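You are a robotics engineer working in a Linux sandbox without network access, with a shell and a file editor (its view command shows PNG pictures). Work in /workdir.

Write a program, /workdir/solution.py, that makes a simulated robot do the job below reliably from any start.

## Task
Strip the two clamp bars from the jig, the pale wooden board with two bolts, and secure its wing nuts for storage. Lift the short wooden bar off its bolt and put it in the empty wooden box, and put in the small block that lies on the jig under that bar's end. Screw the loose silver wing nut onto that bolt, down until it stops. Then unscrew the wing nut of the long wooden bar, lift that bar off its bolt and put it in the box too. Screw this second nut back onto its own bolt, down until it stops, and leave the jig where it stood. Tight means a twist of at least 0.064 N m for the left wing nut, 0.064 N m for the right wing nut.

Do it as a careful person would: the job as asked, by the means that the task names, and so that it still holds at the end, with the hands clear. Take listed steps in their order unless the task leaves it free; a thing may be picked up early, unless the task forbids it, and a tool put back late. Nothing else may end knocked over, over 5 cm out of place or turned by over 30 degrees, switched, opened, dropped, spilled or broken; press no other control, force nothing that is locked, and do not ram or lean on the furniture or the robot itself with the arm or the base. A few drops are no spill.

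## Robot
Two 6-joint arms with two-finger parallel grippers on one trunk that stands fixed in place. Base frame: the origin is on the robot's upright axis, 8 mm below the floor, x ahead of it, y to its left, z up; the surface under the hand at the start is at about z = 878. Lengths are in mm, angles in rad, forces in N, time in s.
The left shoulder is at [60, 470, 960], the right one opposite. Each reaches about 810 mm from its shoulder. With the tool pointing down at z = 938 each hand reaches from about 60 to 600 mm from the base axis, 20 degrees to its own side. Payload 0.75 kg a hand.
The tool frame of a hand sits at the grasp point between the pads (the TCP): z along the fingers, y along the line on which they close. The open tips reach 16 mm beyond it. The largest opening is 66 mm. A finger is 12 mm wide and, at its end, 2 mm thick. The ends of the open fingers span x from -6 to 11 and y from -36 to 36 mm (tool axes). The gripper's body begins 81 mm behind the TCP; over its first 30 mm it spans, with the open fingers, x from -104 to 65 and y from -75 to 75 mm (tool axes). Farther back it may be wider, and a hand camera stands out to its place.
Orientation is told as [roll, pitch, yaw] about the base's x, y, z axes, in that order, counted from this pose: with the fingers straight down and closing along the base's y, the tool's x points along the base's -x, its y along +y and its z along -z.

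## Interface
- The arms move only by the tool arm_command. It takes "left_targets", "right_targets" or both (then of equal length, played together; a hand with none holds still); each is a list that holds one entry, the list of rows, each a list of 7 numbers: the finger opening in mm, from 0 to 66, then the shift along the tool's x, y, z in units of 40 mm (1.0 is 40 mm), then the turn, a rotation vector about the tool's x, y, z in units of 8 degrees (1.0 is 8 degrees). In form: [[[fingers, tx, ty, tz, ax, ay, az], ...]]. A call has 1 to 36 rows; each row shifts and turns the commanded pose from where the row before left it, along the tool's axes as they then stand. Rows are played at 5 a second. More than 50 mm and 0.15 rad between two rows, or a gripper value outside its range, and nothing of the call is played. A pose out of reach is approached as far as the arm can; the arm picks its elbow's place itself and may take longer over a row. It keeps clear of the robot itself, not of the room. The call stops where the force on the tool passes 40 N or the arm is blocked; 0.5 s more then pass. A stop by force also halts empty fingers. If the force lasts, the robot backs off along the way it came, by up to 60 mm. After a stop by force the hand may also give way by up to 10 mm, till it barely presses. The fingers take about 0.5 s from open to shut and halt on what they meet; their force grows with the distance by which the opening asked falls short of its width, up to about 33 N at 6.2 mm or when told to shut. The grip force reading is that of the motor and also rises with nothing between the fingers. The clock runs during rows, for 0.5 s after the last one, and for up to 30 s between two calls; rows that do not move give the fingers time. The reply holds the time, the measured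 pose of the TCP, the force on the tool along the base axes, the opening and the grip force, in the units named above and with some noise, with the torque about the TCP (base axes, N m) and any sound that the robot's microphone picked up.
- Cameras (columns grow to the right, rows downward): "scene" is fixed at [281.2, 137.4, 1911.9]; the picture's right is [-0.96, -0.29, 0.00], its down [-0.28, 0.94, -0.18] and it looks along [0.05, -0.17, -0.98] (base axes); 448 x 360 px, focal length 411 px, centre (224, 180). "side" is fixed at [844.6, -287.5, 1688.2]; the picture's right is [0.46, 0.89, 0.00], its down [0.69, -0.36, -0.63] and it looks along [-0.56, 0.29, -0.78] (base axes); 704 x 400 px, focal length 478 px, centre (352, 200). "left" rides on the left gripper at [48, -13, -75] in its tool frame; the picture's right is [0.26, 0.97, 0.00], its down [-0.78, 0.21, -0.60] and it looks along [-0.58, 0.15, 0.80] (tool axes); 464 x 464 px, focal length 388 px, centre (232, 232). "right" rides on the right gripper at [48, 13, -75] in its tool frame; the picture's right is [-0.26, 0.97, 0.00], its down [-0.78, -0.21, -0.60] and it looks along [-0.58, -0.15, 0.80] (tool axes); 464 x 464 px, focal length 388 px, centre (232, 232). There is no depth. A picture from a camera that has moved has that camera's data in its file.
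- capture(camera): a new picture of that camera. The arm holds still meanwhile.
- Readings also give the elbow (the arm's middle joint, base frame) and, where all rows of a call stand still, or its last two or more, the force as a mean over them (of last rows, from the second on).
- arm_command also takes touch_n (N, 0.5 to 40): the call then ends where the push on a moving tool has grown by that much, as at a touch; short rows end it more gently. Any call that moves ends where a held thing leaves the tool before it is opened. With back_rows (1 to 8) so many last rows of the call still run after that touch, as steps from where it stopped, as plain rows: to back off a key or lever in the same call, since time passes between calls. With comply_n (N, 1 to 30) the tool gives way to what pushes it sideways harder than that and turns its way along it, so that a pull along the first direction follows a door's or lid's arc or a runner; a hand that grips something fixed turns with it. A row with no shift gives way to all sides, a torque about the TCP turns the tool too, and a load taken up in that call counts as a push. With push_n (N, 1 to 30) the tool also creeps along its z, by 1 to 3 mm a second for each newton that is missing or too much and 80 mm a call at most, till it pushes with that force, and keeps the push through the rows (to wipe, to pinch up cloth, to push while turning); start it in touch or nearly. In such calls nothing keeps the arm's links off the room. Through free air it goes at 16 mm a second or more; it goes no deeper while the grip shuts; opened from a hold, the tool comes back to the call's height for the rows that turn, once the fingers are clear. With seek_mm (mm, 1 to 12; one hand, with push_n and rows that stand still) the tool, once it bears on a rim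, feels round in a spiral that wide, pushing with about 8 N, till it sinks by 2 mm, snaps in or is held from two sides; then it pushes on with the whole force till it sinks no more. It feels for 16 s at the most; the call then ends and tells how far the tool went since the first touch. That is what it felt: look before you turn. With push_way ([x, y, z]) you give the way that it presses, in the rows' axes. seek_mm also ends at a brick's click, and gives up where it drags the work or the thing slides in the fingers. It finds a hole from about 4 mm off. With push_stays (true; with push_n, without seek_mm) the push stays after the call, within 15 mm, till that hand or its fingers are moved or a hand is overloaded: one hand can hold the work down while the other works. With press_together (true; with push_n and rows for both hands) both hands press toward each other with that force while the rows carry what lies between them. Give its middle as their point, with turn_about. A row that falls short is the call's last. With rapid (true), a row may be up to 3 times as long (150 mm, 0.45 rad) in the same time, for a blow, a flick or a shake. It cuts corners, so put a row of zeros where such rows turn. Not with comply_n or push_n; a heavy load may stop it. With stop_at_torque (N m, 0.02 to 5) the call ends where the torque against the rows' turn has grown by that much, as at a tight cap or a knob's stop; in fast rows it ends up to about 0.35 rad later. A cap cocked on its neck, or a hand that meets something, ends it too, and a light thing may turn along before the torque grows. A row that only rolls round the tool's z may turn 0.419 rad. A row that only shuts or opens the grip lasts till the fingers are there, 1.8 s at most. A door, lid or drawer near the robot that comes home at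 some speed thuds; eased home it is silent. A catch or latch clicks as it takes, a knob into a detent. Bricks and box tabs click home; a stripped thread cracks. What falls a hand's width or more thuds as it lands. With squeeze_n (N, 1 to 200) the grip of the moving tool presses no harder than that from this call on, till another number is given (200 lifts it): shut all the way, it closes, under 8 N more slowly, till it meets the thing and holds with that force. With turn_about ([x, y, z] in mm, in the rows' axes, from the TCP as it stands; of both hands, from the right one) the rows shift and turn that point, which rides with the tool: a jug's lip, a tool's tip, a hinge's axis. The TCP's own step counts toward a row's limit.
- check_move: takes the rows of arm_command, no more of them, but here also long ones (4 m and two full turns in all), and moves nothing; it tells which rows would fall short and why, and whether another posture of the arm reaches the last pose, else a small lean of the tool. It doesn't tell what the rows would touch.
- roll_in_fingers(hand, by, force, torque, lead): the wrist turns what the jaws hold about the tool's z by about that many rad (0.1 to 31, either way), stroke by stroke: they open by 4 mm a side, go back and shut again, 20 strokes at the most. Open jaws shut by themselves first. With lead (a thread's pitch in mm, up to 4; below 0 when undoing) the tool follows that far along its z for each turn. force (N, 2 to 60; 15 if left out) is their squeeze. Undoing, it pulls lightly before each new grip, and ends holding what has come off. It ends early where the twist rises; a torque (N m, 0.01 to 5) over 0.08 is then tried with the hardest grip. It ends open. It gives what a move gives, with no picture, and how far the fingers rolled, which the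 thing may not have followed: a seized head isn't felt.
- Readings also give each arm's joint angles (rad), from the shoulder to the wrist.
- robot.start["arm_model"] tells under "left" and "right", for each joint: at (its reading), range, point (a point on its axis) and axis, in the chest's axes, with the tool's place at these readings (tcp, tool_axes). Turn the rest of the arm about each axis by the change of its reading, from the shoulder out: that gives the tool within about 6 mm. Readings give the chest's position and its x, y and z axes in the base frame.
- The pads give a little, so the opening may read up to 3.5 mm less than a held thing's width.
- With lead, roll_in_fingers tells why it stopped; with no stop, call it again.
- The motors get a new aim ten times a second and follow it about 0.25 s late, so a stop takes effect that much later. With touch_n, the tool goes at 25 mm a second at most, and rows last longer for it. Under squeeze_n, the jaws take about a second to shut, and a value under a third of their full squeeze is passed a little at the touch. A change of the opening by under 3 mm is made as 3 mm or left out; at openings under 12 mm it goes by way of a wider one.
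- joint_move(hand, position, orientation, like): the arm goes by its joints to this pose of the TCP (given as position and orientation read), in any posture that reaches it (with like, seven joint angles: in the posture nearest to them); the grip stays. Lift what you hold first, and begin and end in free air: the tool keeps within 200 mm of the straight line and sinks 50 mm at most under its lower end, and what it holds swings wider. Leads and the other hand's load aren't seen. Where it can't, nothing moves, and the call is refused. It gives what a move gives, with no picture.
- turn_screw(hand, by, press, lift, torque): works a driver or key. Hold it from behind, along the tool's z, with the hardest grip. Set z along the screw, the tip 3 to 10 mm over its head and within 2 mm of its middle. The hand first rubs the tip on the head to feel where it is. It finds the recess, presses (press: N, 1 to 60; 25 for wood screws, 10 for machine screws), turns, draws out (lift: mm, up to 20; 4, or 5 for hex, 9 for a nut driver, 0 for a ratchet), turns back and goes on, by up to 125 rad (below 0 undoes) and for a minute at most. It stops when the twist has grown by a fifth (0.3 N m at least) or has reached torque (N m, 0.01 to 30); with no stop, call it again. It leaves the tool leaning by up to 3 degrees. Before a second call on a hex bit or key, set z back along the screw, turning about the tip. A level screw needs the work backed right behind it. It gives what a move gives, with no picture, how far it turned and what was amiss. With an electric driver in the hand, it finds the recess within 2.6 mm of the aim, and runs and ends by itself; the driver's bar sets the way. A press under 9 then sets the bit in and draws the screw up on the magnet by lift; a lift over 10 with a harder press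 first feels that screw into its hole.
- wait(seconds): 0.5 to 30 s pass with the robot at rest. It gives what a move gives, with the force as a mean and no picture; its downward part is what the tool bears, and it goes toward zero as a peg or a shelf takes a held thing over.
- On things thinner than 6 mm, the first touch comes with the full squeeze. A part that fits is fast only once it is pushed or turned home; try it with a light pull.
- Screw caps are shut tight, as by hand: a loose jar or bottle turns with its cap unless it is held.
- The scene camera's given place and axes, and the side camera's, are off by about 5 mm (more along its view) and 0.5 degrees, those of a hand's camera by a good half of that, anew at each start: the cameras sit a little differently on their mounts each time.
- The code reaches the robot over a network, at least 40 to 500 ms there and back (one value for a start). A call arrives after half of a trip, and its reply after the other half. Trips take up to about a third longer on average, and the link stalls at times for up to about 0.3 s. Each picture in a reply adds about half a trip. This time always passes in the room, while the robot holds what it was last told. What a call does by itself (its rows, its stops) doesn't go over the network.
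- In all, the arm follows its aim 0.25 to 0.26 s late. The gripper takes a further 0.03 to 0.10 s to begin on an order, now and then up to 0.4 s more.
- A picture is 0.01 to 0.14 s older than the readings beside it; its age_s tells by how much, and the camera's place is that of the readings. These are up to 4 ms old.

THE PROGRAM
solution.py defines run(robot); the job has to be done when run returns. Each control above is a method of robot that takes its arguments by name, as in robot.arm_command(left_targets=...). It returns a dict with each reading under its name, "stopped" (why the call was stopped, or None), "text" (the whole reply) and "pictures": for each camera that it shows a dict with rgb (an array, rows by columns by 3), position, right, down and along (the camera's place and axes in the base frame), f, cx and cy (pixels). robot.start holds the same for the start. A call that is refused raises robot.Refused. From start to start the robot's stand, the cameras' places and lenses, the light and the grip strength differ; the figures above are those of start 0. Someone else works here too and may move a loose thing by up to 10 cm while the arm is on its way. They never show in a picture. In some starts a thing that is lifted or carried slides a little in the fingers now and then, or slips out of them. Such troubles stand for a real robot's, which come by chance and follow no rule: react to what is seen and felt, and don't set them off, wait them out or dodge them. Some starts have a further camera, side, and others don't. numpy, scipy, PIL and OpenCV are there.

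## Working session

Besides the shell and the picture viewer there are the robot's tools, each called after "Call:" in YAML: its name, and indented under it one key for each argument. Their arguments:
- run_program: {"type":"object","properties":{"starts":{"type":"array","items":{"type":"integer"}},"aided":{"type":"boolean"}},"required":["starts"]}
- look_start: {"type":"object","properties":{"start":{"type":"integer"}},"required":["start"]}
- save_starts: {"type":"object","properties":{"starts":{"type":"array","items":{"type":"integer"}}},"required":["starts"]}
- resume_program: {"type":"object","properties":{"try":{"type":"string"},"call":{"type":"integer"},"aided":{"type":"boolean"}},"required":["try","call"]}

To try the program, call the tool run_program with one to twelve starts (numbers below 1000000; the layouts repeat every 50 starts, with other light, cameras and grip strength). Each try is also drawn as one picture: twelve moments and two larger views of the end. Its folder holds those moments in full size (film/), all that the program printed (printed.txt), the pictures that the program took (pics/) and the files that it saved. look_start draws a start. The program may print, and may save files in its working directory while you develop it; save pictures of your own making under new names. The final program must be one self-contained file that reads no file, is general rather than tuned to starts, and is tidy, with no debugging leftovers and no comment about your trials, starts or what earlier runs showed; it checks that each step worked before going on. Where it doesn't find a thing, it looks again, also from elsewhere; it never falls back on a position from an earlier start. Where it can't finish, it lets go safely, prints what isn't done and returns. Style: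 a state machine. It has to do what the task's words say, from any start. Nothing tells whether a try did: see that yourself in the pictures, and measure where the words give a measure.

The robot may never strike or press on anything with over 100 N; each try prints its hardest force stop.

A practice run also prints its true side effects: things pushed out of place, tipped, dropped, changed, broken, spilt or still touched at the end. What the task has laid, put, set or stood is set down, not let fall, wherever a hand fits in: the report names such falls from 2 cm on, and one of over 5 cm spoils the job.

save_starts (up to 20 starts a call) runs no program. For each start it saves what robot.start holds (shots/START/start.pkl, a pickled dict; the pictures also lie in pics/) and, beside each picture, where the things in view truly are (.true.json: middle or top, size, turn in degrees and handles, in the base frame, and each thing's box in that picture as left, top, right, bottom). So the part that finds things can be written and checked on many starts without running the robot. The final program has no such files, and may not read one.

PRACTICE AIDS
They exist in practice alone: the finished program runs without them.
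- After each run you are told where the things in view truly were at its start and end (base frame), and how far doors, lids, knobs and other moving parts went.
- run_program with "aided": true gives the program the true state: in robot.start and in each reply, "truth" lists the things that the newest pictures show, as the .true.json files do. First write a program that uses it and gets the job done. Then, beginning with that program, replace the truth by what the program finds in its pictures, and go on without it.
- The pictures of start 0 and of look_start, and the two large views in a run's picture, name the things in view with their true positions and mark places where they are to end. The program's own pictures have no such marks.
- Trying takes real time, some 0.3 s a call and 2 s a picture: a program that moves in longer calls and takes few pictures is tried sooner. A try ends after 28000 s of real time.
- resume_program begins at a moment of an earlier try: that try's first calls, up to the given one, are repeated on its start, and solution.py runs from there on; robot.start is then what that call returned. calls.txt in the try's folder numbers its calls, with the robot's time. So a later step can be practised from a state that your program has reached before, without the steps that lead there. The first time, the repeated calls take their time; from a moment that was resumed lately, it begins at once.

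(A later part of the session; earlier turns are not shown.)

```bash
cd /workdir && cat src/e_bench.py; cat mkx.sh; cat dev/ed.py
```

```text
# ---------------------------------------------------------------- what lies where

TABLE_LIP = 45.0        # how far before the board a thing can still lie on the table


def is_bar(fit, on_edge):
    """Straight edges are common, so a bar has to show its hole, or else to fit very well."""
    if on_edge:
        return fit.merit > 0.38 and fit.support > 0.7
    hole = Fit(fit.picture, fit.solids[1:2], fit.pose, doubt_about(fit.pose, (3, 0.5, 0.1), np.full(3, 1e-3)), 0.05)
    return hole.search((3, 2, 1), 200).polish().merit > 0.35


def fit_shank(picture, top, shift, slant, others):
    """Fits a bolt by itself, near a guess of where its top is."""
    doubt = doubt_about(top, (shift, shift, 1.5), (slant, slant, 1e-3))
    return Fit(picture, SHANK, top, doubt, 0.05, others, spacing=3).search((8, 5, 3, 2, 1), 600).polish()


def shows_bolt(fit):
    """Whether a fit of the jig has its bolt on one in the picture, unless that is hidden."""
    shank = fit_shank(fit.picture, fit.pose, 0.6, 1e-3, fit.others)
    return shank.merit > 0.1 * shank.seen or shank.seen * shank.length < 10


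class Thing:
    """A loose part, and what is known of where it is."""

    def __init__(self, name, faces, home_bolt=None):
        self.name, self.faces, self.home_bolt = name, faces, home_bolt
        self.is_nut = faces is NUT_FACES
        self.is_bar = bool(home_bolt) and not self.is_nut
        self.contrast = 0.05 if self.is_nut else 0.02
        self.pose = None
        self.bolt = None            # the bolt that it is on
        self.held = None            # its pose in the tool's frame while a hand holds it
        self.missing = False        # whether it has to be looked for
        self.misses = 0             # how many times in a row a hand has failed to take it or to set it down
        self.lay(0)

    def lay(self, face):
        """Takes it to rest on this one of its faces."""
        self.face, (self.size, self.solids) = face, self.faces[face]
        self.corners = cuboid((0, 0, self.size[2] / 2), self.size)
        spans = [np.linspace(-length / 2, length / 2, int(length / 9) + 2) for length in self.size[:2]]
        self.underside = np.array([(x, y, 0) for x in spans[0] for y in spans[1]])

    @property
    def middle(self):
        return apply(self.pose, UP * self.size[2] / 2)


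class Bench:
    """The table, the jig, the box and the parts, as the pictures have shown them."""

    def __init__(self):
        self.table = self.home = self.jig = self.box = None
        self.box_from_above = None      # the box's pose as the scene camera has it
        self.short_bar = Thing("short bar", slab_faces(SHORT_BAR_SIZE, drilled=True), "right")
        self.long_bar = Thing("long bar", slab_faces(LONG_BAR_SIZE, drilled=True), "left")
        self.block = Thing("block", slab_faces(BLOCK_SIZE))
        self.nuts = {side: Thing(side + " wing nut", NUT_FACES, side) for side in BOLTS}
        self.things = [self.short_bar, self.long_bar, self.block, *self.nuts.values()]

    def bolt(self, side, height=0.0):
        return self.jig @ pose(BOLTS[side] + UP * height)

    def height(self, thing):
        return apply(inverse(self.jig), thing.pose[:3, 3])[2]

    def inset(self, points):
        """How far points lie within the board's edge."""
        return (BOARD_SIZE[:2] / 2 - abs(apply(inverse(self.jig), points))[..., :2]).min(-1)

    def over_board(self, points, margin=0.0):
        return self.inset(points) > margin

    def inland(self, points):
        """How far points lie beyond where the board's near edge was at first. Short of that the table may end."""
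        return apply(inverse(self.home), points)[..., 0] + BOARD_SIZE[0] / 2

    def over_box(self, points, margin=0.0):
        return (abs(apply(inverse(self.box), points))[..., :2] < BOX_SIZE[:2] / 2 - margin).all(-1)

    def lying(self, but=None):
        return [thing for thing in self.things if thing is not but and thing.pose is not None and thing.held is None]

    def screens(self, but=None):
        """The parts that may hide something from a camera."""
        return [(thing.pose, thing.solids) for thing in self.things if thing is not but and thing.pose is not None]

    def alone(self, picture, thing):
        """The picture with all other parts masked."""
        return picture.without([apply(other.pose, other.corners) for other in self.lying(thing)])

    def uncluttered(self, picture, thing):
        """The picture with all that is known masked, but for one part."""
        return picture.without([*apply(self.jig, BOARD_EDGES), *(apply(*body) for body in self.obstacles(thing))])

    def ground(self, points):
        """The height of the table, the board or the box's floor under points."""
        normal, origin = self.jig[:3, 2], self.jig[:3, 3]
        board = origin[2] - (points[..., :2] - origin[:2]) @ normal[:2] / normal[2]
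        level = np.where(self.over_board(points, -3), board, self.table[2, 3])
        return level if self.box is None else np.where(self.over_box(points), self.box[2, 3] + BOX_FLOOR, level)

    def headroom(self, points):
        return (points[..., 2] - self.ground(points)).min(-1)

    def bodies(self, but):
        """The frames and corners of the box's walls and of the parts that lie about."""
        return ([(thing.pose, thing.corners) for thing in self.lying(but)]
                + [(self.box, wall.corners) for wall in BOX_SHAPE if self.box is not None])

    def obstacles(self, but):
        return [(self.jig, bolt.corners) for bolt in BOLT_SHAPES.values()] + self.bodies(but)

    def room(self, points, but=None):
        """How near a set of points comes to the bolts, the box's walls and the parts that lie about."""
        return np.min([gap(points, *body) for body in self.obstacles(but)], axis=0)

    def relief(self, points, but):
        """The height of whatever is uppermost under points, the bolts aside."""
        level = self.ground(points)
        for place, corners in self.bodies(but):
            local = apply(inverse(place), np.dstack([points[..., :2], level]))
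            inside = (abs(local - corners.mean(0)) < np.ptp(corners, axis=0) / 2 + 1)[..., :2].all(-1)
            level = np.where(inside, np.maximum(level, apply(place, corners)[:, 2].max()), level)
        return level

    def resting(self, thing, places, yaw):
        """The poses of a thing that lies at each of these places, propped up by whatever is under an end of it."""
        along = np.array([np.cos(yaw), np.sin(yaw), 0])
        levers = np.arange(1 if thing.is_nut else thing.size[0] / 2 - 3, 0, -8.0)
        ahead, behind = (self.relief(places[:, None] + way * levers[:, None] * along, thing) for way in (1, -1))
        slopes = (ahead[:, :, None] - behind[:, None]) / (levers[:, None] + levers)
        heights = (ahead[:, :, None] - slopes * levers[:, None]).reshape(len(places), -1)
        slopes = np.take_along_axis(slopes.reshape(heights.shape), heights.argmax(1)[:, None], 1)
        length = unit(along + slopes * UP)
        width = unit(np.cross(np.where(self.over_board(places)[:, None], self.jig[:3, 2], UP), length))
        poses = np.tile(np.eye(4), (len(places), 1, 1))
        poses[:, :3] = np.dstack([length, width, np.cross(length, width), np.c_[places[:, :2], heights.max(1)]])
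        return poses

    def on_table(self, jig):
        """The jig's pose with the height and slope at which it rests."""
        return flat_pose(jig[0, 3], jig[1, 3], self.table[2, 3], heading(jig)) @ BOARD_ON_TABLE

    def place_jig(self, jig):
        for thing in self.lying():
            if self.over_board(thing.pose[:3, 3]) and not self.over_box(thing.middle):
                thing.pose = jig @ inverse(self.jig) @ thing.pose
        self.jig = jig

    def find_board(self, picture, table_height):
        """Looks for the board anywhere before the robot."""
        candidates = grid(pose((0, 0, table_height)), np.arange(220, 720, 12.0), np.arange(-200, 420, 12.0),
                          np.arange(-0.63, 0.64, 0.07), base=BOARD_ON_TABLE)
        fits = sweep(picture, [BOARD], candidates, (8, 8, 8), (0.01, 0.01, 0.04), 0.08, 3, keep=3)
        return fits[0].pose if fits and fits[0].merit > 0.3 else None

    def see_jig(self, picture, side, reach=0.0, through=None, steady=False):
        """Finds the jig near where it was, or with one bolt through a point. Unless steady it may have swung round."""
        top = self.on_table(self.jig) @ pose(BOLTS[side] + UP * BOLT_HEIGHT)
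        if through is not None:
            top = top @ pose(apply(inverse(top), through) * (1, 1, 0))
        steps, fits = np.arange(-reach, reach + 0.1, 3.0), []
        for swing, enough in (0.3, 0.6), (0.45 if steady else 1.8, 0.42 if reach < 10 else 0.55):
            candidates = grid(pose(top[:3, 3]), steps, steps, np.arange(-swing, swing + 0.01, 0.03),
                              base=pose(rotation=top[:3, :3]))
            fits += sweep(picture, JIG_FROM_BOLT[side], candidates, (1.5, 1.5, 0.7), (0.003, 0.003, 0.02), 0.05, 3,
                          self.screens(), keep=3 if swing < 1 else 5)
            fits.sort(key=lambda fit: 0.003 * min(np.linalg.norm((fit.pose - top)[:3, 3]), 8) - fit.merit)
            best = next(filter(shows_bolt, fits), None)
            if best and best.support > enough:
                self.place_jig(best.pose @ pose(-BOLTS[side] - UP * BOLT_HEIGHT))
                return True
        return False

    def fit_jig(self, picture, side, top):
        """Fits the jig, which may hang from a nut, near a guess of where the top of a bolt is."""
        return Fit(picture, JIG_FROM_BOLT[side], top, doubt_about(top, (2, 2, 6), (0.02, 0.02, 0.03)), 0.05,
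                   self.screens()).search().polish()

    def see_nut_on_bolt(self, picture, nut, doubt=1.0, braced=False):
        """Finds a nut whose height is known within the doubt, and with it the jig, which cannot turn if braced."""
        side, height, steps = nut.bolt, self.height(nut), np.arange(-9, 9.1, 1.5)
        bolt = BOLT_SHAPES[side]
        candidates = grid(self.bolt(side, height), steps, steps, np.arange(0, np.pi, 0.15))
        fits = sweep(picture, NUT_SHAPE + [bolt.shifted(-BOLTS[side] - UP * height)], candidates, (1.2, 1.2, doubt),
                     (0.005, 0.005, 0.08), nut.contrast, 3, keep=2, spacing=3)
        if not fits:
            return False
        if not self.see_jig(picture, side, through=fits[0].pose[:3, 3], steady=braced):
            if not braced or fits[0].merit < 0.3:
                return False
            self.place_jig(self.jig @ pose(apply(inverse(self.bolt(side)), fits[0].pose[:3, 3]) * (1, 1, 0)))
        return self.see_nut_along(picture, nut, np.arange(-2 * doubt, 2 * doubt + 0.1, 1.0) + height)

    def see_nut_along(self, picture, nut, heights, steps=(0.0,)):
        """Finds how high a nut is on its bolt, and how it is turned. The bolt may be off by any of the steps."""
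        candidates = grid(self.bolt(nut.bolt), steps, steps, np.arange(0, np.pi, 0.12), heights)
        fits = sweep(picture, NUT_SHAPE, candidates, (0.4, 0.4, 1.0), (0.004, 0.004, 0.07), nut.contrast, 2,
                     [(self.jig, [BOLT_SHAPES[nut.bolt]])], keep=4, spacing=3)
        best = max(fits, key=lambda fit: fit.merit * fit.length, default=None)
        if best is None or best.merit < 0.25:
            return False
        nut.pose = best.pose
        return True

    def find_box(self, picture):
        """Looks for the box anywhere around the jig."""
        candidates = grid(self.table, np.arange(-150, 250, 10.0), np.arange(-520, 520, 10.0),
                          np.arange(-1.57, 1.57, 0.07))
        candidates = [poses[~self.over_board(poses[:, :3, 3], -50)] for poses in candidates]
        fits = sweep(picture, BOX_SHAPE, candidates, (6, 6, 4), (0.005, 0.005, 0.04), 0.06, 3, keep=4)
        return [fit.pose for fit in fits]

    def box_near(self, picture, guess, reach):
        steps, twist = np.arange(-reach, reach + 0.1, 5.0), min(0.006 * reach, 0.7)
        candidates = grid(flat_pose(*guess[:2, 3], self.table[2, 3], heading(guess)), steps, steps,
                          np.arange(-twist, twist + 0.01, 0.04))
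        return sweep(picture, BOX_SHAPE, candidates, (3, 3, 3), (0.01, 0.01, 0.025), 0.06, 5, keep=5)

    def place_box(self, box):
        for thing in self.lying():
            if self.box is not None and self.over_box(thing.middle):
                thing.pose = box @ inverse(self.box) @ thing.pose
        self.box = box

    def see_box(self, picture, guess, reach, support=0.45):
        """Finds the box within reach of a guess."""
        fits = self.box_near(picture, guess, reach)
        if not fits or fits[0].support < support or fits[0].seen < 0.3:
            return False
        self.place_box(fits[0].pose)
        return True

    def box_moved(self, overview):
        """Follows the box in a picture of the scene camera. Tells whether it has moved."""
        before, after = (self.box_near(overview, self.box_from_above, reach) for reach in (0, 110))
        if not before or not after or after[0].merit < max(before[0].merit + 0.06, 0.2):
            return False
        step = step_between(self.box_from_above, after[0].pose) * (1, 1, 0, 0, 0, 1)
        self.box_from_above = after[0].pose
        self.place_box(nudged(self.box, step))
        return True

    def in_box(self, thing):
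        corners = apply(thing.pose, thing.corners)
        return self.over_box(corners).all() and corners[:, 2].max() < self.box[2, 3] + BOX_SIZE[2]

    def accept(self, thing, fits, support=0.45):
        """Takes the first of these fits for the thing, if it is good enough."""
        if not fits:
            return False
        fit = fits[0]
        if fit.seen < 0.4 or fit.support < support or fit.merit < (0.27 * fit.seen if thing.is_nut else 0.15):
            return False
        thing.pose = fit.pose
        if thing.bolt and thing.is_bar:
            along = apply(inverse(thing.pose), self.bolt(thing.bolt, self.height(thing))[:3, 3])[0]
            thing.pose = thing.pose @ pose((along - np.clip(along, -2, 2), 0, 0))
        return True

    def see_bar_along(self, picture, bar, heights):
        """Finds a bar with its bolt through its hole, turned any way. Unless it lies on the board it may be cocked."""
        foot, cocked = self.bolt(bar.bolt), 1.0 if max(heights) > 0 else 0.2
        fits = sweep(self.alone(picture, bar), bar.solids, grid(foot, [0], [0], np.arange(0, np.pi, 0.03), heights),
                     (2, 1, 2 * cocked), (0.04 * cocked, 0.06 * cocked, 0.02), bar.contrast, 3,
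                     [(self.jig, JIG_SHAPE[1:])])
        return self.accept(bar, [fit for fit in fits if abs(apply(inverse(fit.pose), foot[:3, 3])[1]) < 5])

    def see_on_bolt(self, picture, thing):
        """Finds a nut or a bar on its bolt, first where it would rest and then anywhere along it."""
        thing.bolt = thing.home_bolt
        thing.lay(0)
        if thing.is_nut:
            heights = np.arange(THREAD_END - 4, THREAD_TOP + 2, 1.0)
            found = any(self.see_nut_along(picture, thing, heights, steps) for steps in ([0], np.arange(-5, 5.1, 1.0)))
        else:
            tops = BLOCK_SIZE[2] * (thing is self.short_bar), BOLT_HEIGHT - thing.size[2]
            found = any(self.see_bar_along(picture, thing, np.arange(0, top + 2, 5.0)) for top in tops)
        if not found:
            thing.bolt = None
        return found

    def see_again(self, picture, thing, reach=10, support=0.45):
        """Finds a thing close to where it was last seen."""
        steps = np.arange(-reach, reach + 0.1, 2.0)
        candidates = grid(pose(thing.pose[:3, 3]), steps, steps, np.arange(-0.2, 0.21, 0.04),
                          base=pose(rotation=thing.pose[:3, :3]))
        fits = sweep(self.alone(picture, thing), thing.solids, candidates, (1.5, 1.5, 1.0), (0.015, 0.015, 0.03),
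                     thing.contrast, 3, [(self.jig, JIG_SHAPE[1:])], keep=3, spacing=3)
        return self.accept(thing, fits, support - 0.1 * (thing.is_nut and thing.face))

    def confirm(self, picture, thing):
        """Checks a find in a second picture. The block has no hole to be known by, so it has to fit better."""
        return self.see_again(self.uncluttered(picture, thing), thing, support=0.67 if thing is self.block else 0.45)

    def see_lying(self, picture, thing, centre):
        """Finds a thing that lies anywhere around a place, on any of its faces."""
        step = 3.0 if thing.is_nut else 4.0
        places = grid(pose(centre), *[np.arange(-120, 120.1, step)] * 2, [0])[0][:, :3, 3]
        places = places[self.inland(places) > -TABLE_LIP]
        picture, found = self.uncluttered(picture, thing), []
        for face, (size, solids) in enumerate(thing.faces):
            yaws = np.arange(0, 2 * np.pi if thing.is_nut and face else np.pi, min(0.2, 8 / size[0]))
            fits = sweep(picture, solids, [self.resting(thing, places, yaw) for yaw in yaws], (2.5, 2.5, 1.5),
                         (0.015, 0.015, min(0.1, 4 / size[0])), thing.contrast, 3, keep=8, spacing=3)
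            found += [(fit.merit - 0.04 * bool(face), face, fit) for fit in fits
                      if not thing.is_bar or is_bar(fit, face)]
        _, face, fit = max(found, key=lambda entry: entry[0], default=(0, 0, None))
        thing.lay(face)
        return bool(found) and self.accept(thing, [fit])

    def see_held(self, picture, thing, tool):
        """Finds how a thing sits in the hand."""
        guess = tool @ thing.held
        doubt = doubt_about(guess, (2.5, 0.5, 2.5), (0.02, 0.08, 0.04), tool @ pose(UP * 10))
        fit = Fit(picture, thing.solids, guess, doubt, thing.contrast, spacing=3).search().polish()
        if fit.support < 0.4:
            return False
        thing.pose, thing.held = fit.pose, inverse(tool) @ fit.pose
        return True
#!/bin/bash
cd /workdir; cat src/[a-z]_*[a-z].py dev/hx.py "$@" > solution.py

def sub(f,a,b,n=1):
    f=f'/workdir/src/{f}.py' if '/' not in f else '/workdir/'+f
    s=open(f).read(); assert s.count(a)>=1,(f,a); assert n==0 or s.count(a)==1,(f,a,'many'); open(f,'w').write(s.replace(a,b))
def cut(f,a,z,b):
    f=f'/workdir/src/{f}.py' if '/' not in f else '/workdir/'+f
    s=open(f).read(); i=s.index(a); j=len(s) if z is None else s.index(z,i+1); open(f,'w').write(s[:i]+b+s[j:])
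```

```bash
cd /workdir && cat src/h_job.py src/g_nuts.py; cat dev/dbg.py; cat dev/hx.py | head -60
```

```text
# ---------------------------------------------------------------- the job

TABLE_HEIGHT = 872.0        # roughly; the pictures tell it better
TRIES = 10


class State(Enum):
    SURVEY = "find the jig, the bars and the box"
    STOW_SHORT_BAR = "put the short bar in the box"
    STOW_BLOCK = "put the block in the box"
    SCREW_RIGHT_NUT = "screw the loose nut down"
    FREE_LEFT_NUT = "unscrew the long bar's nut"
    STOW_LONG_BAR = "put the long bar in the box"
    SCREW_LEFT_NUT = "screw the second nut back down"
    RESTORE_JIG = "leave the jig where it stood"
    DONE = "done"

    @property
    def following(self):
        return list(State)[list(State).index(self) + 1]


class Job:
    """The state machine. A state's action returns once its step is seen to have worked, or raises a Setback."""

    def __init__(self, robot):
        self.robot = robot
        self.bench = bench = Bench()
        self.porter = Porter(robot, bench)
        self.cameras = cycle(name for name in ("scene", "side", "left") if name in robot.start["pictures"])
        self.actions = {
            State.SURVEY: self.survey,
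            State.STOW_SHORT_BAR: lambda: self.stow(bench.short_bar),
            State.STOW_BLOCK: lambda: self.stow(bench.block),
            State.SCREW_RIGHT_NUT: lambda: self.screw_down("right"),
            State.FREE_LEFT_NUT: lambda: self.unscrew("left"),
            State.STOW_LONG_BAR: lambda: self.stow(bench.long_bar),
            State.SCREW_LEFT_NUT: lambda: self.screw_down("left"),
            State.RESTORE_JIG: self.restore_jig,
        }

    def run(self):
        state, setbacks = State.SURVEY, Counter()
        while state is not State.DONE and setbacks[state] < TRIES:
            if self.attempt(self.actions[state], state.value):
                state = state.following
            else:
                setbacks[state] += 1
        while not self.attempt(lambda: self.porter.use(None), "clear the hands") and self.porter.load:
            self.porter.let_down()
        while state is not State.DONE:
            print("not done:", state.value)
            state = state.following

    def attempt(self, action, purpose):
        """Sets down whatever a hand still holds, and then acts. Tells whether that worked."""
        try:
            if self.porter.load:
                self.porter.set_aside()
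            action()
        except (Setback, self.robot.Refused, np.linalg.LinAlgError) as trouble:
            print(f"setback while trying to {purpose}: {trouble}")
            if isinstance(trouble, Missing):
                trouble.thing.missing = True
            return False
        return True

    def survey(self):
        bench, porter = self.bench, self.porter
        for arm in porter.arms:
            arm.move(arm.parked)
        picture = porter.overview(next(self.cameras))
        jig = bench.find_board(picture, TABLE_HEIGHT)
        if jig is None:
            raise Setback("the jig is not to be seen")
        bench.table = flat_pose(*jig[:2, 3], jig[2, 3] - BOARD_ON_TABLE[2, 3], heading(jig))
        bench.home = bench.jig = jig = bench.on_table(jig)
        boxes = bench.find_box(picture)
        for arm in porter.arms[::-1]:
            porter.use(arm)
            arm.forget_errors()
            for point, distance, slant in ((0, 0, 0), 420, 0.0), ((-10, -80, 0), 270, 0.3):
                picture = porter.view(apply(jig, point), distance, heading(jig) - arm.mirror * slant)
                if not (arm.calibrate_mount(picture) and arm.calibrate_joints(picture, JIG_SHAPE, jig)):
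                    raise Setback(f"the {arm.side} hand does not see the jig")
            if arm.side == "right" and not any(self.see_box(box) for box in boxes):
                raise Setback("the box is not to be seen")
        if not all(bench.see_on_bolt(picture, bar) for bar in (bench.long_bar, bench.short_bar)):
            raise Setback("the bars are not to be seen on their bolts")
        bench.box_from_above = bench.box
        for fit in bench.box_near(porter.overview(), bench.box, 20)[:1]:
            bench.box_from_above = fit.pose
        ends = apply(bench.short_bar.pose, [(-30, 0, 0), (30, 0, 0)])
        bench.block.pose = bench.resting(bench.block, ends[[np.argmax(ends[:, 2] - bench.ground(ends))]], 0.0)[0]
        bench.nuts["left"].bolt, bench.nuts["left"].pose = "left", bench.bolt("left", THREAD_END)
        bench.block.missing = bench.nuts["right"].missing = True

    def see_box(self, guess):
        picture = self.porter.view_box(guess)
        return self.bench.see_box(picture, guess, 25) or self.bench.see_box(picture, guess, 110)

    def check_jig(self, side):
        bench, porter = self.bench, self.porter
        point = bench.bolt(side)[:3, 3]
        porter.use(porter.nearest_arm(point))
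        for distance, reach in (270, 24), (400, 60), (430, 111):
            if bench.see_jig(porter.view(point, distance, heading(bench.jig) - porter.arm.mirror * 0.3), side, reach):
                return
        porter.use(None)
        jig = bench.find_board(porter.overview(), bench.table[2, 3])
        if jig is not None:
            bench.place_jig(bench.on_table(jig))
        raise Setback("the jig is not where it was")

    def locate(self, thing):
        """Looks for a thing that is missing, first on its bolt if it may be there."""
        bench, porter = self.bench, self.porter
        if thing.missing and thing.home_bolt and (thing.is_nut or thing.bolt or thing.pose is None):
            point = bench.bolt(thing.home_bolt, THREAD_END)[:3, 3]
            picture = porter.view(point, NEAR_VIEW + thing.size[0] / 2)
            thing.missing = not (bench.see_jig(picture, thing.home_bolt, 9.0) and bench.see_on_bolt(picture, thing))
        if thing.missing:
            thing.bolt = None
            porter.find(thing, bench.bolt("right")[:3, 3] if thing.pose is None else thing.middle)
            thing.missing = False

    def bring_jig(self, goal, side, shift, angle):
        """Sees to it that a bolt stands where it does with the jig at a pose, and that the jig is turned so."""
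        bench = self.bench
        for attempt in range(7):
            self.check_jig(side)
            miss = step_between(bench.bolt(side), goal @ pose(BOLTS[side]))
            leeway = 1.0 if attempt < 4 else 2.0
            if abs(miss[5]) > angle * leeway and abs(miss[5]) * 150 > np.hypot(*miss[:2]):
                self.porter.swing_jig(np.clip(miss[5], -0.25, 0.25))
            elif np.hypot(*miss[:2]) > shift * leeway:
                self.porter.drag_jig(side, miss[:3])
            else:
                return
        raise Setback("the jig does not stay where it is slid")

    def set_up(self, side):
        """Has the jig stand where a hand can work this bolt."""
        self.bench.box_moved(self.porter.overview())
        turner = Turner(self.porter, side)
        far = bolt_stretch(turner.arm, self.bench.jig, side) > EASY_REACH + 10
        self.bring_jig(turner.jig_place, side, 6.0 if far else 20.0, 0.25)
        return turner

    def stow(self, thing):
        self.set_up(thing.home_bolt or "right")
        self.locate(thing)
        if not self.bench.in_box(thing):
            self.porter.stow(thing)

    def screw_down(self, side):
        turner, nut = self.set_up(side), self.bench.nuts[side]
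        self.locate(nut)
        if nut.face:
            self.porter.stand_up(nut)
        if nut.bolt:
            turner.approach()
        else:
            turner.put_on()
        turner.run_to(THREAD_END + 2, 1)
        turner.tighten()

    def unscrew(self, side):
        turner, nut = self.set_up(side), self.bench.nuts[side]
        self.locate(nut)
        if nut.bolt:
            turner.approach()
            turner.loosen()
            turner.run_to(THREAD_TOP - 1, -1)
            turner.take_off()
            self.porter.set_aside()

    def restore_jig(self):
        self.bring_jig(self.bench.home, "left", 7.0, 0.05)


def run(robot):
    Job(robot).run()

# ---------------------------------------------------------------- turning the nuts

LEAD = PITCH / (2 * np.pi)  # mm for each rad
SPIN = 2.75                 # how far the tool is turned each way at the most
WOUND = ROLL_LIMIT - np.pi / 2      # the spin near which a stroke begins
CLEAR_OF_WINGS = 50.0       # the opening for turning back
HOLDS_TIPS = 22.0           # the least opening with both wing tips between the fingers
DEEP, SHALLOW = 15.0, 24.0  # how far beyond the TCP a nut's underside should lie; deeper in, the fingers are hollow
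PRESS, HARD_PRESS = 4.0, 7.0    # how far the aim is put below a gripped nut, to keep the jig from turning
TIGHT, TWIST_NOISE = 0.064, 0.07    # N m


def bolt_stretch(arm, jig, side):
    """How far an arm must stretch to turn a nut at the top of a bolt."""
    return arm.stretch(arm.upright(apply(jig, BOLTS[side] + UP * (THREAD_TOP + 20)), axis=jig[:3, 2]))


def work_place(bench, arms, side):
    """The arm that works a bolt, and where the jig must stand for it: at home, unless that is out of reach."""
    plans = [(np.hypot(x, y) + 15 * bool(x or y) + 4 * max(bolt_stretch(arm, jig, side) - EASY_REACH - 3, 0), arm, jig)
             for x in np.arange(0, -50, -7.0) for y in np.arange(-20, 91, 10.0) for arm in arms
             for jig in [pose(bench.table[:3, :2] @ (x, y)) @ bench.home]]
    return min(plans, key=lambda plan: plan[0] + bolt_stretch(plan[1], plan[2], side) / 100)[1:]


class Turner:
    """Works one nut along one bolt, holding it by the tips of its wings."""

    def __init__(self, porter, side):
        self.porter, self.bench, self.side = porter, porter.bench, side
        self.nut = self.bench.nuts[side]
        self.arm, self.jig_place = work_place(self.bench, porter.arms, side)
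        self.sink = 1.5         # how far below its aim the hand tends to come to rest
        self.climb = 0.0        # how far the nut has gone up the thread, by the count of its turns

    @property
    def height(self):
        return self.bench.height(self.nut)

    def station(self, height, spin, offset=np.zeros(3)):
        """The tool's pose along the bolt, with the point at this offset from the TCP at a height on its axis."""
        seat = self.bench.bolt(self.side, height)
        tool = self.arm.upright(seat[:3, 3], spin, seat[:3, 2]) @ pose(-offset)
        return self.arm.leaned(tool, apply(tool, UP * 12), FULL_REACH)

    def picture(self):
        """A picture from the working hand, with the helping one masked."""
        helper, hand = self.porter.helper, np.vstack([hand_points(0), hand_points(0) - UP * 60])
        return self.arm.look().without([apply(helper.tool, hand)] if helper else [])

    def look(self, doubt=1.0):
        for _ in range(2):
            if self.bench.see_nut_on_bolt(self.picture(), self.nut, doubt, bool(self.porter.helper)):
                return
            doubt = max(doubt, 3.0)
        raise Missing(self.nut, f"the {self.nut.name} is not where it should be on its bolt")

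    def see_bolt(self):
        self.porter.check_load()
        picture = self.picture()
        if not self.bench.see_jig(picture, self.side, 9.0, steady=True):
            raise Setback(f"the {self.side} bolt is not where it should be")
        return picture

    def approach(self):
        """Brings the open fingers down round the bolt, to just above the nut."""
        self.porter.use(self.arm)
        self.porter.travel(self.station(BOLT_HEIGHT + 35, 0.0))
        self.arm.grip(CLEAR_OF_WINGS)
        self.porter.brace(self.side)
        self.porter.go(self.station(self.height + 42, 0.0), pace=15.0)
        self.look(2.0)

    @property
    def base(self):
        """Where the nut's underside lies in the tool's frame."""
        return apply(inverse(self.arm.tool), self.nut.pose[:3, 3])

    def centre(self, depth, least=DEEP, most=SHALLOW):
        """Brings the tool's axis onto the nut's, and the nut to a depth in the hand unless it is within limits."""
        arm, base = self.arm, self.base
        slant = np.linalg.norm((arm.tool - self.station(self.height + base[2], arm.spin))[:3, 2])
        if not least < base[2] < most or np.hypot(*base[:2]) > 6 or slant > 0.03:
            above = self.station(self.height + depth + self.sink + 9, arm.spin)
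            arm.move(above, CLEAR_OF_WINGS, pace=15.0)
            arm.settle(above, 2.5, 5.0, 2)
            arm.lower(self.station(self.height + depth + self.sink, arm.spin))
            self.sink = np.clip(self.sink + (depth - self.base[2]) / 2, -2.0, 8.0)
        elif np.hypot(*apply(inverse(arm.tool), self.nut.middle)[:2]) > 2.0:
            arm.trim(self.nut.middle, base[2] - 8)

    def grasp(self, way):
        """Turns the open fingers back to the wings' tips, and shuts them. Tells whether they hold the tips."""
        arm = self.arm
        tips = arm.spin + heading(inverse(arm.tool) @ self.nut.pose) + np.pi / 2
        angle = wrap(tips + way * WOUND, np.pi) - way * WOUND - arm.spin
        if abs(angle) > 0.08:
            arm.send(arm.roll_rows(angle, CLEAR_OF_WINGS))
        if not DEEP - 2.5 < self.base[2] < SHALLOW + 1 or np.hypot(*self.base[:2]) > 5:
            return False
        arm.grip(0)
        if arm.opening < HOLDS_TIPS:
            arm.grip(CLEAR_OF_WINGS)
            return False
        return True

    def let_go(self, way, start, press):
        """Opens after a turn that began at this spin, and winds back for the next."""
        arm, angle = self.arm, self.arm.spin - start
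        self.climb -= angle * LEAD
        self.nut.pose = self.nut.pose @ flat_pose(0, 0, -angle * LEAD, -angle)
        arm.send([arm.dip_row(0 if arm.reply["stopped"] else -press, CLEAR_OF_WINGS)]
                 + (arm.roll_rows(-way * np.pi, CLEAR_OF_WINGS) if way * arm.spin > np.pi - ROLL_LIMIT else []))

    def stroke(self, way, press=PRESS, rate=0.41, most=np.pi):
        """Turns the nut by up to half a turn: down for way 1, up for way -1. Tells whether that went smoothly."""
        arm = self.arm
        if not self.grasp(way):
            return False
        start = arm.spin
        angle = way * min(most, np.pi if way * start < SPIN - np.pi else np.pi / 2 - way * start)
        stopped = (arm.send([arm.dip_row(press, 0)])
                   or arm.send(arm.roll_rows(angle, 0, angle * LEAD, rate)))
        smooth = not stopped and arm.opening > HOLDS_TIPS
        self.let_go(way, start, press)
        return smooth

    def run_to(self, goal, way):
        """Spins the nut along the free part of the thread, until it has passed a height.

        Its height is told by the count of its turns, and by what all pictures say of where it began.
        """
        origins = [self.height - self.climb]
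        while way * (np.median(origins) + self.climb - goal) > 0:
            self.centre(20 - way)
            if self.stroke(way) and way * (np.median(origins) + self.climb - goal) > 0:
                self.stroke(way)
            self.look()
< truncated lines 324-330 >
...ef feel(self, opening):
        """Turns the hand a short step clockwise, and tells the twist against it."""
        self.arm.send(self.arm.roll_rows(0.25, opening))
        return -self.arm.twist

    def tighten(self):
        """Turns the nut on in short steps, until the twist that it takes shows that it is tight."""
        arm, twists, tight = self.arm, [], False
        idle = np.mean([self.feel(CLEAR_OF_WINGS) for _ in range(10)])
        for _ in range(12):
            self.centre(19, DEEP, 22)
            if self.grasp(1):
                start = arm.spin
                arm.send([arm.dip_row(PRESS, 0)])
                while not tight and arm.opening > HOLDS_TIPS and arm.spin < min(start + 2.9, SPIN - 0.2):
                    twists.append(self.feel(0) - idle)
                    tight = any(np.mean(twists[-count:]) > TIGHT + TWIST_NOISE / np.sqrt(count)
                                for count in range(5, len(twists) + 1))
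                arm.grip(CLEAR_OF_WINGS)
                self.let_go(1, start, PRESS)
            self.look()
            if tight:
                return
        raise Setback(f"the {self.nut.name} does not come to a stop")

    def loosen(self):
        """Breaks the nut free, slowly and while pressing the jig down."""
        for _ in range(2):
            self.centre(19, DEEP, 22)
            self.stroke(-1, HARD_PRESS, 0.1, 0.7)
            self.look()

    def tug(self, target):
        """Moves the gripped nut a little, and takes a picture."""
        arm = self.arm
        for _ in range(2):
            if np.linalg.norm((arm.tool - target)[:3, 3]) > 5:
                arm.move(arm.leaned(target, reach=FULL_REACH), pace=5.0)
        self.nut.pose = arm.tool @ self.nut.held
        return self.picture()

    def leaves_bolt(self):
        """Lifts the gripped nut and moves it aside. Tells whether the bolt is seen to stay behind."""
        arm, bench = self.arm, self.bench
        picture = self.tug(arm.tool)
        if not bench.see_jig(picture, self.side, 9.0, steady=bool(self.porter.helper)):
            bench.see_jig(picture, self.side, 36.0, steady=True)
        top = bench.bolt(self.side, BOLT_HEIGHT)
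        picture = self.tug(pose(top[:3, 2] * 17) @ arm.tool)
        jig, lifted = bench.fit_jig(picture, self.side, raised(top, 4)), arm.tool
        rise = max((jig.pose - top)[2, 3], 0) if jig.support > 0.45 else 0.0
        if rise > 5 or self.height - rise < THREAD_TOP + 6:
            return False
        top = fit_shank(picture, top, 3.0, 0.01, bench.screens()).pose
        picture = self.tug(lifted @ pose((-9, -12 * arm.mirror, -2)))
        stayed = fit_shank(picture, top, 1.0, 0.005, bench.screens()).merit
        followed = fit_shank(picture, self.nut.pose, 1.0, 0.1, bench.screens()).merit
        if stayed > max(followed + 0.06, 0.2):
            return True
        arm.move(lifted, pace=5.0)
        return False

    def comes_off(self):
        """Tries the gripped nut with a light pull. Keeps it in the hand if it is free, and else lets go of it."""
        arm, nut, down = self.arm, self.nut, self.arm.tool
        if self.leaves_bolt():
            self.porter.load, nut.bolt = nut, None
            self.porter.check_load()
            return True
        arm.lower(down, 2.0)
        nut.pose, nut.bolt = self.bench.bolt(self.side, THREAD_TOP - 1), self.side
        self.porter.load = nut.held = None
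        arm.send([[CLEAR_OF_WINGS] + [0] * 6] + arm.roll_rows(-np.sign(arm.spin) * np.pi, CLEAR_OF_WINGS))
        return False

    def take_off(self):
        """Turns the nut out of the last of the thread, and lifts it away."""
        arm, nut = self.arm, self.nut
        for _ in range(8):
            self.centre(20, 17, 23)
            if self.grasp(-1):
                nut.held = inverse(arm.tool) @ nut.pose
                arm.send(arm.roll_rows(-SPIN - arm.spin, 0))
                if self.comes_off():
                    return
            self.look()
        raise Setback(f"the {nut.name} does not come off")

    def line_up(self):
        """Brings the held nut onto the bolt's axis, just above its top."""
        arm, nut = self.arm, self.nut
        above = self.station(THREAD_TOP + 15, -SPIN, nut.held[:3, 3])
        arm.move(above, pace=10.0)
        arm.settle(above, 2.0, 4.0, 3)
        for _ in range(2):
            seen = self.bench.see_held(self.see_bolt(), nut, arm.tool)
            if not seen or np.hypot(*nut.held[:2, 2]) > 0.1 or (abs(nut.held[:2, 3]) > (3, 1)).any():
                raise Setback(f"the {nut.name} sits askew in the hand")
            arm.lower(self.station(THREAD_TOP + 6, -SPIN, nut.held[:3, 3]), 0.5)

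    def put_on(self):
        """Fetches the loose nut, sets it on the bolt and starts it on the thread."""
        arm, nut, porter = self.arm, self.nut, self.porter
        porter.take(nut, lambda hand, grip: 0.0 if hand is arm and grip.lean == 0 else NEVER)
        porter.travel(self.station(THREAD_TOP + 20, -SPIN, nut.held[:3, 3]))
        porter.brace(self.side)
        for _ in range(3):
            self.line_up()
            arm.lower(self.station(THREAD_TOP - 1, -SPIN, nut.held[:3, 3]), 5.0)
            if arm.opening < HOLDS_TIPS:
                raise Setback(f"the {nut.name} has twisted in the hand")
            arm.send([arm.dip_row(2, 0)] + arm.roll_rows(SPIN - arm.spin, 0, 1.2, 0.3))
            if not self.comes_off():
                return self.look()
        raise Setback(f"the {nut.name} does not take the thread")
# ---- debug wrappers round the real job
TN={'short bar':'short hold-down bar','long bar':'long hold-down bar','block':'heel block','right wing nut':'right wing nut','left wing nut':'left wing nut'}
KIND={'short bar':'short','long bar':'long','block':'block'}
def hook(cls,name,after=None,before=None):
    f=getattr(cls,name)
    def g(*a,**k):
        if before: before(*a,**k)
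        r=f(*a,**k)
        if after: after(r,*a,**k)
        return r
    setattr(cls,name,g)
T0=time.time()
def T(): return f'{SPY.n}/{SPY.t:.0f}'
def jigT():
    Q=TRUTH['small parts jig']; y=np.radians(Q['yaw']+90); y=wrap(y,np.pi); R=turn(UP*y)@BOARD_ON_TABLE[:3,:3]; return pose(np.array(Q['centre'])-R@[0,0,18.],R)
def err(b,th):
    if not TRUTH or TN[th.name] not in TRUTH or th.pose is None: return ''
    t=TRUTH[TN[th.name]]; d=apply(WORLD[0],th.middle)-t['centre']; return f"e{d[0]:.0f},{d[1]:.0f},{d[2]:.0f} t{t['tilt']}"
WORLD=[np.eye(4)]
def kp(P,tag,b,*ths): return keep(P,tag,(b.jig,'jig'),*[(t.pose,KIND.get(t.name,'nut')+'1'*t.face) for t in ths])
def a_cal(r,arm,P,so,J):
    if TRUTH: WORLD[0]=jigT()@inverse(J)
    print('cal',keep(P,'cal',(J,'jig')),arm.side,r,fs(FITS[0]),np.degrees(arm.errors[:6]),arm.errors[6:])
hook(Arm,'calibrate_joints',a_cal)
for _n in('see_on_bolt','see_again','see_lying'):
    hook(Bench,_n,lambda r,b,P,th,*a,_n=_n,**k:print(' ',kp(P,_n,b,th),_n[4:],th.name,'' if r else 'NO',sw(),err(b,th)))
FITS=[None]
hook(Fit,'polish',lambda r,*a,**k:FITS.__setitem__(0,r))
hook(Bench,'see_held',lambda r,b,P,th,tool:print(' ',kp(P,'held',b,th),'held','' if r else 'NO',fs(FITS[0]),th.held[:3,3],f'{np.degrees(th.held[0,2]):.0f}',err(b,th)))
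hook(Bench,'see_box',lambda r,b,P,g,reach,**k:print(' ',keep(P,'box',(b.box if r else g,'box')),'box','' if r else 'NO',sw(),apply(WORLD[0]@b.box,(0,0,30))-TRUTH['kit box']['centre'] if r and TRUTH else ''))
def a_jig(r,b,P,side,reach=0.,through=None,**k):
    if through is None: print(' ',kp(P,'jig',b),'jig','' if r else 'NO',sw(),drift(b),jigd())
hook(Bench,'see_jig',a_jig)
def drift(b): d=step_between(b.home,b.jig); return f'({d[0]:.0f},{d[1]:.0f},{d[2]:.1f} y{np.degrees(d[5]):.0f})'
FB=[]
_fs=fit_shank
def fit_shank(P,top,sh,sl,o):
    r=_fs(P,top,sh,sl,o)
    if sl>2e-3: FB.append(f"[{keep(P,'shank',(r.pose,'shank'))} {r.merit:.2f}]")
    return r
hook(Bench,'fit_jig',lambda r,b,P,s,*a:FB.append(f"{keep(P,'stays',(r.pose@pose(-BOLTS[s]-UP*BOLT_HEIGHT),'jig'),(b.nuts[s].pose,'nut'))} m{r.merit:.3f} s{r.support:.2f} {(r.pose-b.bolt(s,BOLT_HEIGHT))[2,3]:.1f}"))
hook(Turner,'leaves_bolt',lambda r,t:print('  free',r,*FB,f'nut {t.height:.1f}',nutT(t.nut),jigd()),lambda t:FB.clear())
hook(Porter,'brace',lambda r,p,s:print(T(),'brace',p.helper and (p.helper.side,p.helper.force,apply(inverse(p.bench.jig)@p.helper.tool,(3,0,16))),jigd()))
def nutT(n):
    if not TRUTH: return ''
    N,Q=TRUTH[n.name],TRUTH['small parts jig']; return f"T{apply(inverse(jigT()),N['centre'])[2]-8:.0f} r{int(N['yaw']-Q['yaw'])%360} t{N['tilt']}"
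NL=dict(k=0,ev='',all=False,h=0)
hook(Arm,'lower',before=lambda *a,**k:NL.update(ev=NL['ev']+'L')); hook(Arm,'trim',before=lambda *a,**k:NL.update(ev=NL['ev']+'t'))
def a_nut(r,b,P,n,*x):
    NL['k']+=1; s=sw(); h=b.height(n); a=JOB.porter.arm
    if not r or NL['k']%16==0 or h>52.5 or h<28.3 or NL['all'] or abs(h-NL['h'])>2.5 or abs(heading(b.jig)-NL['y'])>.05:
        print(' ',kp(P,'nut',b,n),T(),'' if r else 'NO '+s,f"h{NL['h']:.1f}>{h:.1f}",nutT(n),apply(inverse(a.tool),n.pose[:3,3]),NL['ev'][-8:],jigd() or drift(b)); NL['ev']=''
hook(Bench,'see_nut_on_bolt',a_nut,lambda b,P,n,*x:NL.update(h=b.height(n),y=heading(b.jig)))
hook(Porter,'pick',lambda r,p,arm,g:print(T(),'picked',g.thing.name,arm.side[0],g.lean,'MAKESHIFT'*int(g.makeshift),arm.opening,g.thing.held[:3,3],jigd()))
def b_rel(p,play):
    th=p.load; t=TRUTH.get(TN[th.name],{}); NL['z']=t.get('centre',[0,0,0])[2]; NL['th']=th
def a_rel(r,p,play):
    th=NL['th']; t=TRUTH.get(TN[th.name],{}); print(T(),'released; fell',NL['z']-t.get('centre',[0,0,0])[2],f'believed {p.bench.headroom(apply(th.pose,th.underside)):.1f}',err(p.bench,th),jigd())
hook(Porter,'release',a_rel,b_rel)
for _n in('stow','screw_down','unscrew','restore_jig'):
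    hook(Job,_n,before=lambda j,x=None,_n=_n:print('==',T(),f'real {time.time()-T0:.0f} cpu {time.process_time():.0f}',_n,getattr(x,'name',x)))
hook(Porter,'drag_jig',lambda r,p,s,d:print(T(),'dragged',p.arm.side[0],s[0],d[:2].round(),jigd()))
hook(Porter,'swing_jig',lambda r,p,a:print(T(),'swung',f'{np.degrees(a):.0f}',jigd()))
hook(Porter,'stand_up',before=lambda p,n:print(T(),'stand up'))
def a_send(r,a,rows,**k):
    if 'trail' in NL: NL['trail'].append(f'{a.opening:.0f}:{jigd()[4:]}' if jigd()!=NL.get('jd') else '.'); NL['jd']=jigd()
hook(Arm,'send',a_send)
TRACE=[]
import sys
def a_trace(r,a,rows,**k):
    f=sys._getframe(2); st=[]
    while f: st.append(f.f_code.co_name); f=f.f_back
    b=JOB.bench; TRACE.append(dict(n=SPY.n,t=SPY.t,st=[x for x in st[::-1] if x not in('g','<lambda>')][-6:],side=a.side,rows=np.array(rows),q=a.joints,tool=a.tool,slack=a.slack.copy(),f=a.force,tw=a.twist,o=a.opening,jig=b.jig,things={t.name:t.pose for t in b.things},truth={k:TRUTH.get(k) for k in list(TN.values())+['small parts jig','kit box']},stretch=a.stretch(a.tool)))
hook(Arm,'send',a_trace)
_dump=dump
def dump(): _dump(); pickle.dump(TRACE,open('trace.pkl','wb'))
hook(Turner,'stroke',lambda r,t,*a:r or print('   rough stroke',T(),f'{t.height:.1f}'))
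TW=[]
hook(Turner,'feel',lambda r,t,o:TW.append(f'{100*r:.0f}'))
hook(Turner,'tighten',lambda r,t:print('   TIGHT',T(),nutT(t.nut),f'h{t.height:.1f}',' '.join(TW[:10]),'|',len(TW)-10,' '.join(TW[-12:])),lambda t:TW.clear())
def a_bm(r,b,P):
    s=sw(); e=apply(WORLD[0]@b.box,(0,0,30))-TRUTH['kit box']['centre'] if TRUTH else np.zeros(3)
    if r or np.linalg.norm(e)>16: print(' ',keep(P,'moved',(b.box_from_above,'box')),'BOX MOVED',r,s,e)
hook(Bench,'box_moved',a_bm,lambda *a:SW.clear())
def main(robot):
    global JOB
    JOB=Job(robot); JOB.run(); print('END',T(),jigd())
def b_rake(p,th): NL['c']=np.array(TRUTH[TN[th.name]]['centre']) if TRUTH else 0; NL['m']=th.middle
hook(Porter,'rake',lambda r,p,th:print(T(),'RAKED',th.name,p.arm.side,(th.middle-NL['m']).round(),np.array(TRUTH[TN[th.name]]['centre'])-NL['c'] if TRUTH else '',err(p.bench,th),jigd()),b_rake)

# ---- dev helpers
import pickle, time, traceback, builtins
np.set_printoptions(suppress=True,linewidth=200,precision=1)
LOG=[]
Arm.force=property(lambda a:np.array(a.reply[a.side+'_wrist_force']))
TRUTH={}
_out=open('out.txt','w')
def print(*a): builtins.print(*a,file=_out,flush=True)
class Spy:
    def __init__(s,r): s.r=r; s.start=r.start; s.Refused=r.Refused; s.n=0; s.t=0; s.note(r.start); s.first=dict(TRUTH); globals()['SPY']=s
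    def note(s,rep):
        s.t=rep.get('t',s.t)
        for t in rep.get('truth',[]):
            if 'centre' in t and (t['name']!='heel block' or 'heel block' not in TRUTH and t['size'][0]==36 or 'heel block' in TRUTH and np.linalg.norm(np.subtract(t['centre'],TRUTH['heel block']['centre']))<280): TRUTH[t['name']]=t
    def __getattr__(s,k):
        def f(**kw):
            rep=getattr(s.r,k)(**kw); s.n+=1; s.note(rep)
            ex=[l for l in rep['text'].split('\n') if not l.startswith(('left_','right_','chest','t:','left joints','right joints','stops so far'))] if k!='capture' else []
            if ex and 'torque grew' not in ex[0]: print('  !',s.n,s.t,ex)
            return rep
        return f
def tr(*names): return ' | '.join(f"{n[:7]} {TRUTH[n]['centre']} y{TRUTH[n]['yaw']:.0f} t{TRUTH[n]['tilt']}" for n in names if n in TRUTH)
def jigd():
    if not TRUTH: return ''
    Q,Q0=TRUTH['small parts jig'],SPY.first['small parts jig']; d=np.subtract(Q['centre'],Q0['centre']); return f"jig {d[0]:.0f},{d[1]:.0f},{d[2]:.0f} y{Q['yaw']-Q0['yaw']:.0f} t{Q['tilt']}"
def keep(P,tag,*items):
    LOG.append(dict(tag=f'{tag} c{SPY.n}',png=cv2.imencode('.jpg',P.rgb.astype(np.uint8),[cv2.IMWRITE_JPEG_QUALITY,95])[1],f=P.focus,camera=P.camera,cov=cv2.imencode('.png',P.covered)[1],items=[i for i in items if i[0] is not None],truth=dict(TRUTH))); return len(LOG)-1
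def dump(): pickle.dump(LOG,open('log.pkl','wb'))
def fs(F): return f'm{F.merit:.2f} s{F.support:.2f} v{F.seen:.2f}'
IDS={(427, 135): 0, (412, 243): 1, (431, 151): 2, (339, 175): 3, (402, 142): 4, (404, 145): 5, (402, 138): 6, (462, 198): 7, (423, 152): 8, (423, 157): 9, (445, 187): 10, (378, 121): 11, (390, 153): 12, (388, 162): 13, (458, 142): 14, (549, 72): 15, (408, 75): 16, (388, 231): 17, (383, 88): 18, (391, 120): 19, (511, 206): 20, (380, 175): 21, (394, 172): 22, (508, 95): 23, (426, 149): 24, (376, 122): 25, (413, 98): 26, (363, 135): 27, (428, 218): 28, (389, 149): 29, (388, 236): 30, (382, 197): 31, (393, 133): 32, (397, 159): 33, (384, 176): 34, (491, 80): 35, (441, 151): 36, (382, 126): 37, (399, 91): 38, (369, 126): 39, (416, 184): 40, (387, 146): 41, (393, 211): 42, (385, 185): 43, (414, 138): 44, (395, 138): 45, (388, 232): 46, (379, 180): 47, (392, 112): 48, (407, 120): 49}
def layout(): 
    c=SPY.first['small parts jig']['centre']; return IDS[min(IDS,key=lambda k:abs(k[0]-c[0])+abs(k[1]-c[1]))]
SW=[]
_sweep=sweep
def sweep(*a,**k):
    r=_sweep(*a,**k); SW.append(fs(r[0]) if r else '-'); return r
def sw():
    r=' ; '.join(SW); SW.clear(); return r
def run(robot):
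    try: main(Spy(robot))
    except Exception: print(traceback.format_exc()[-700:])
    dump()
```

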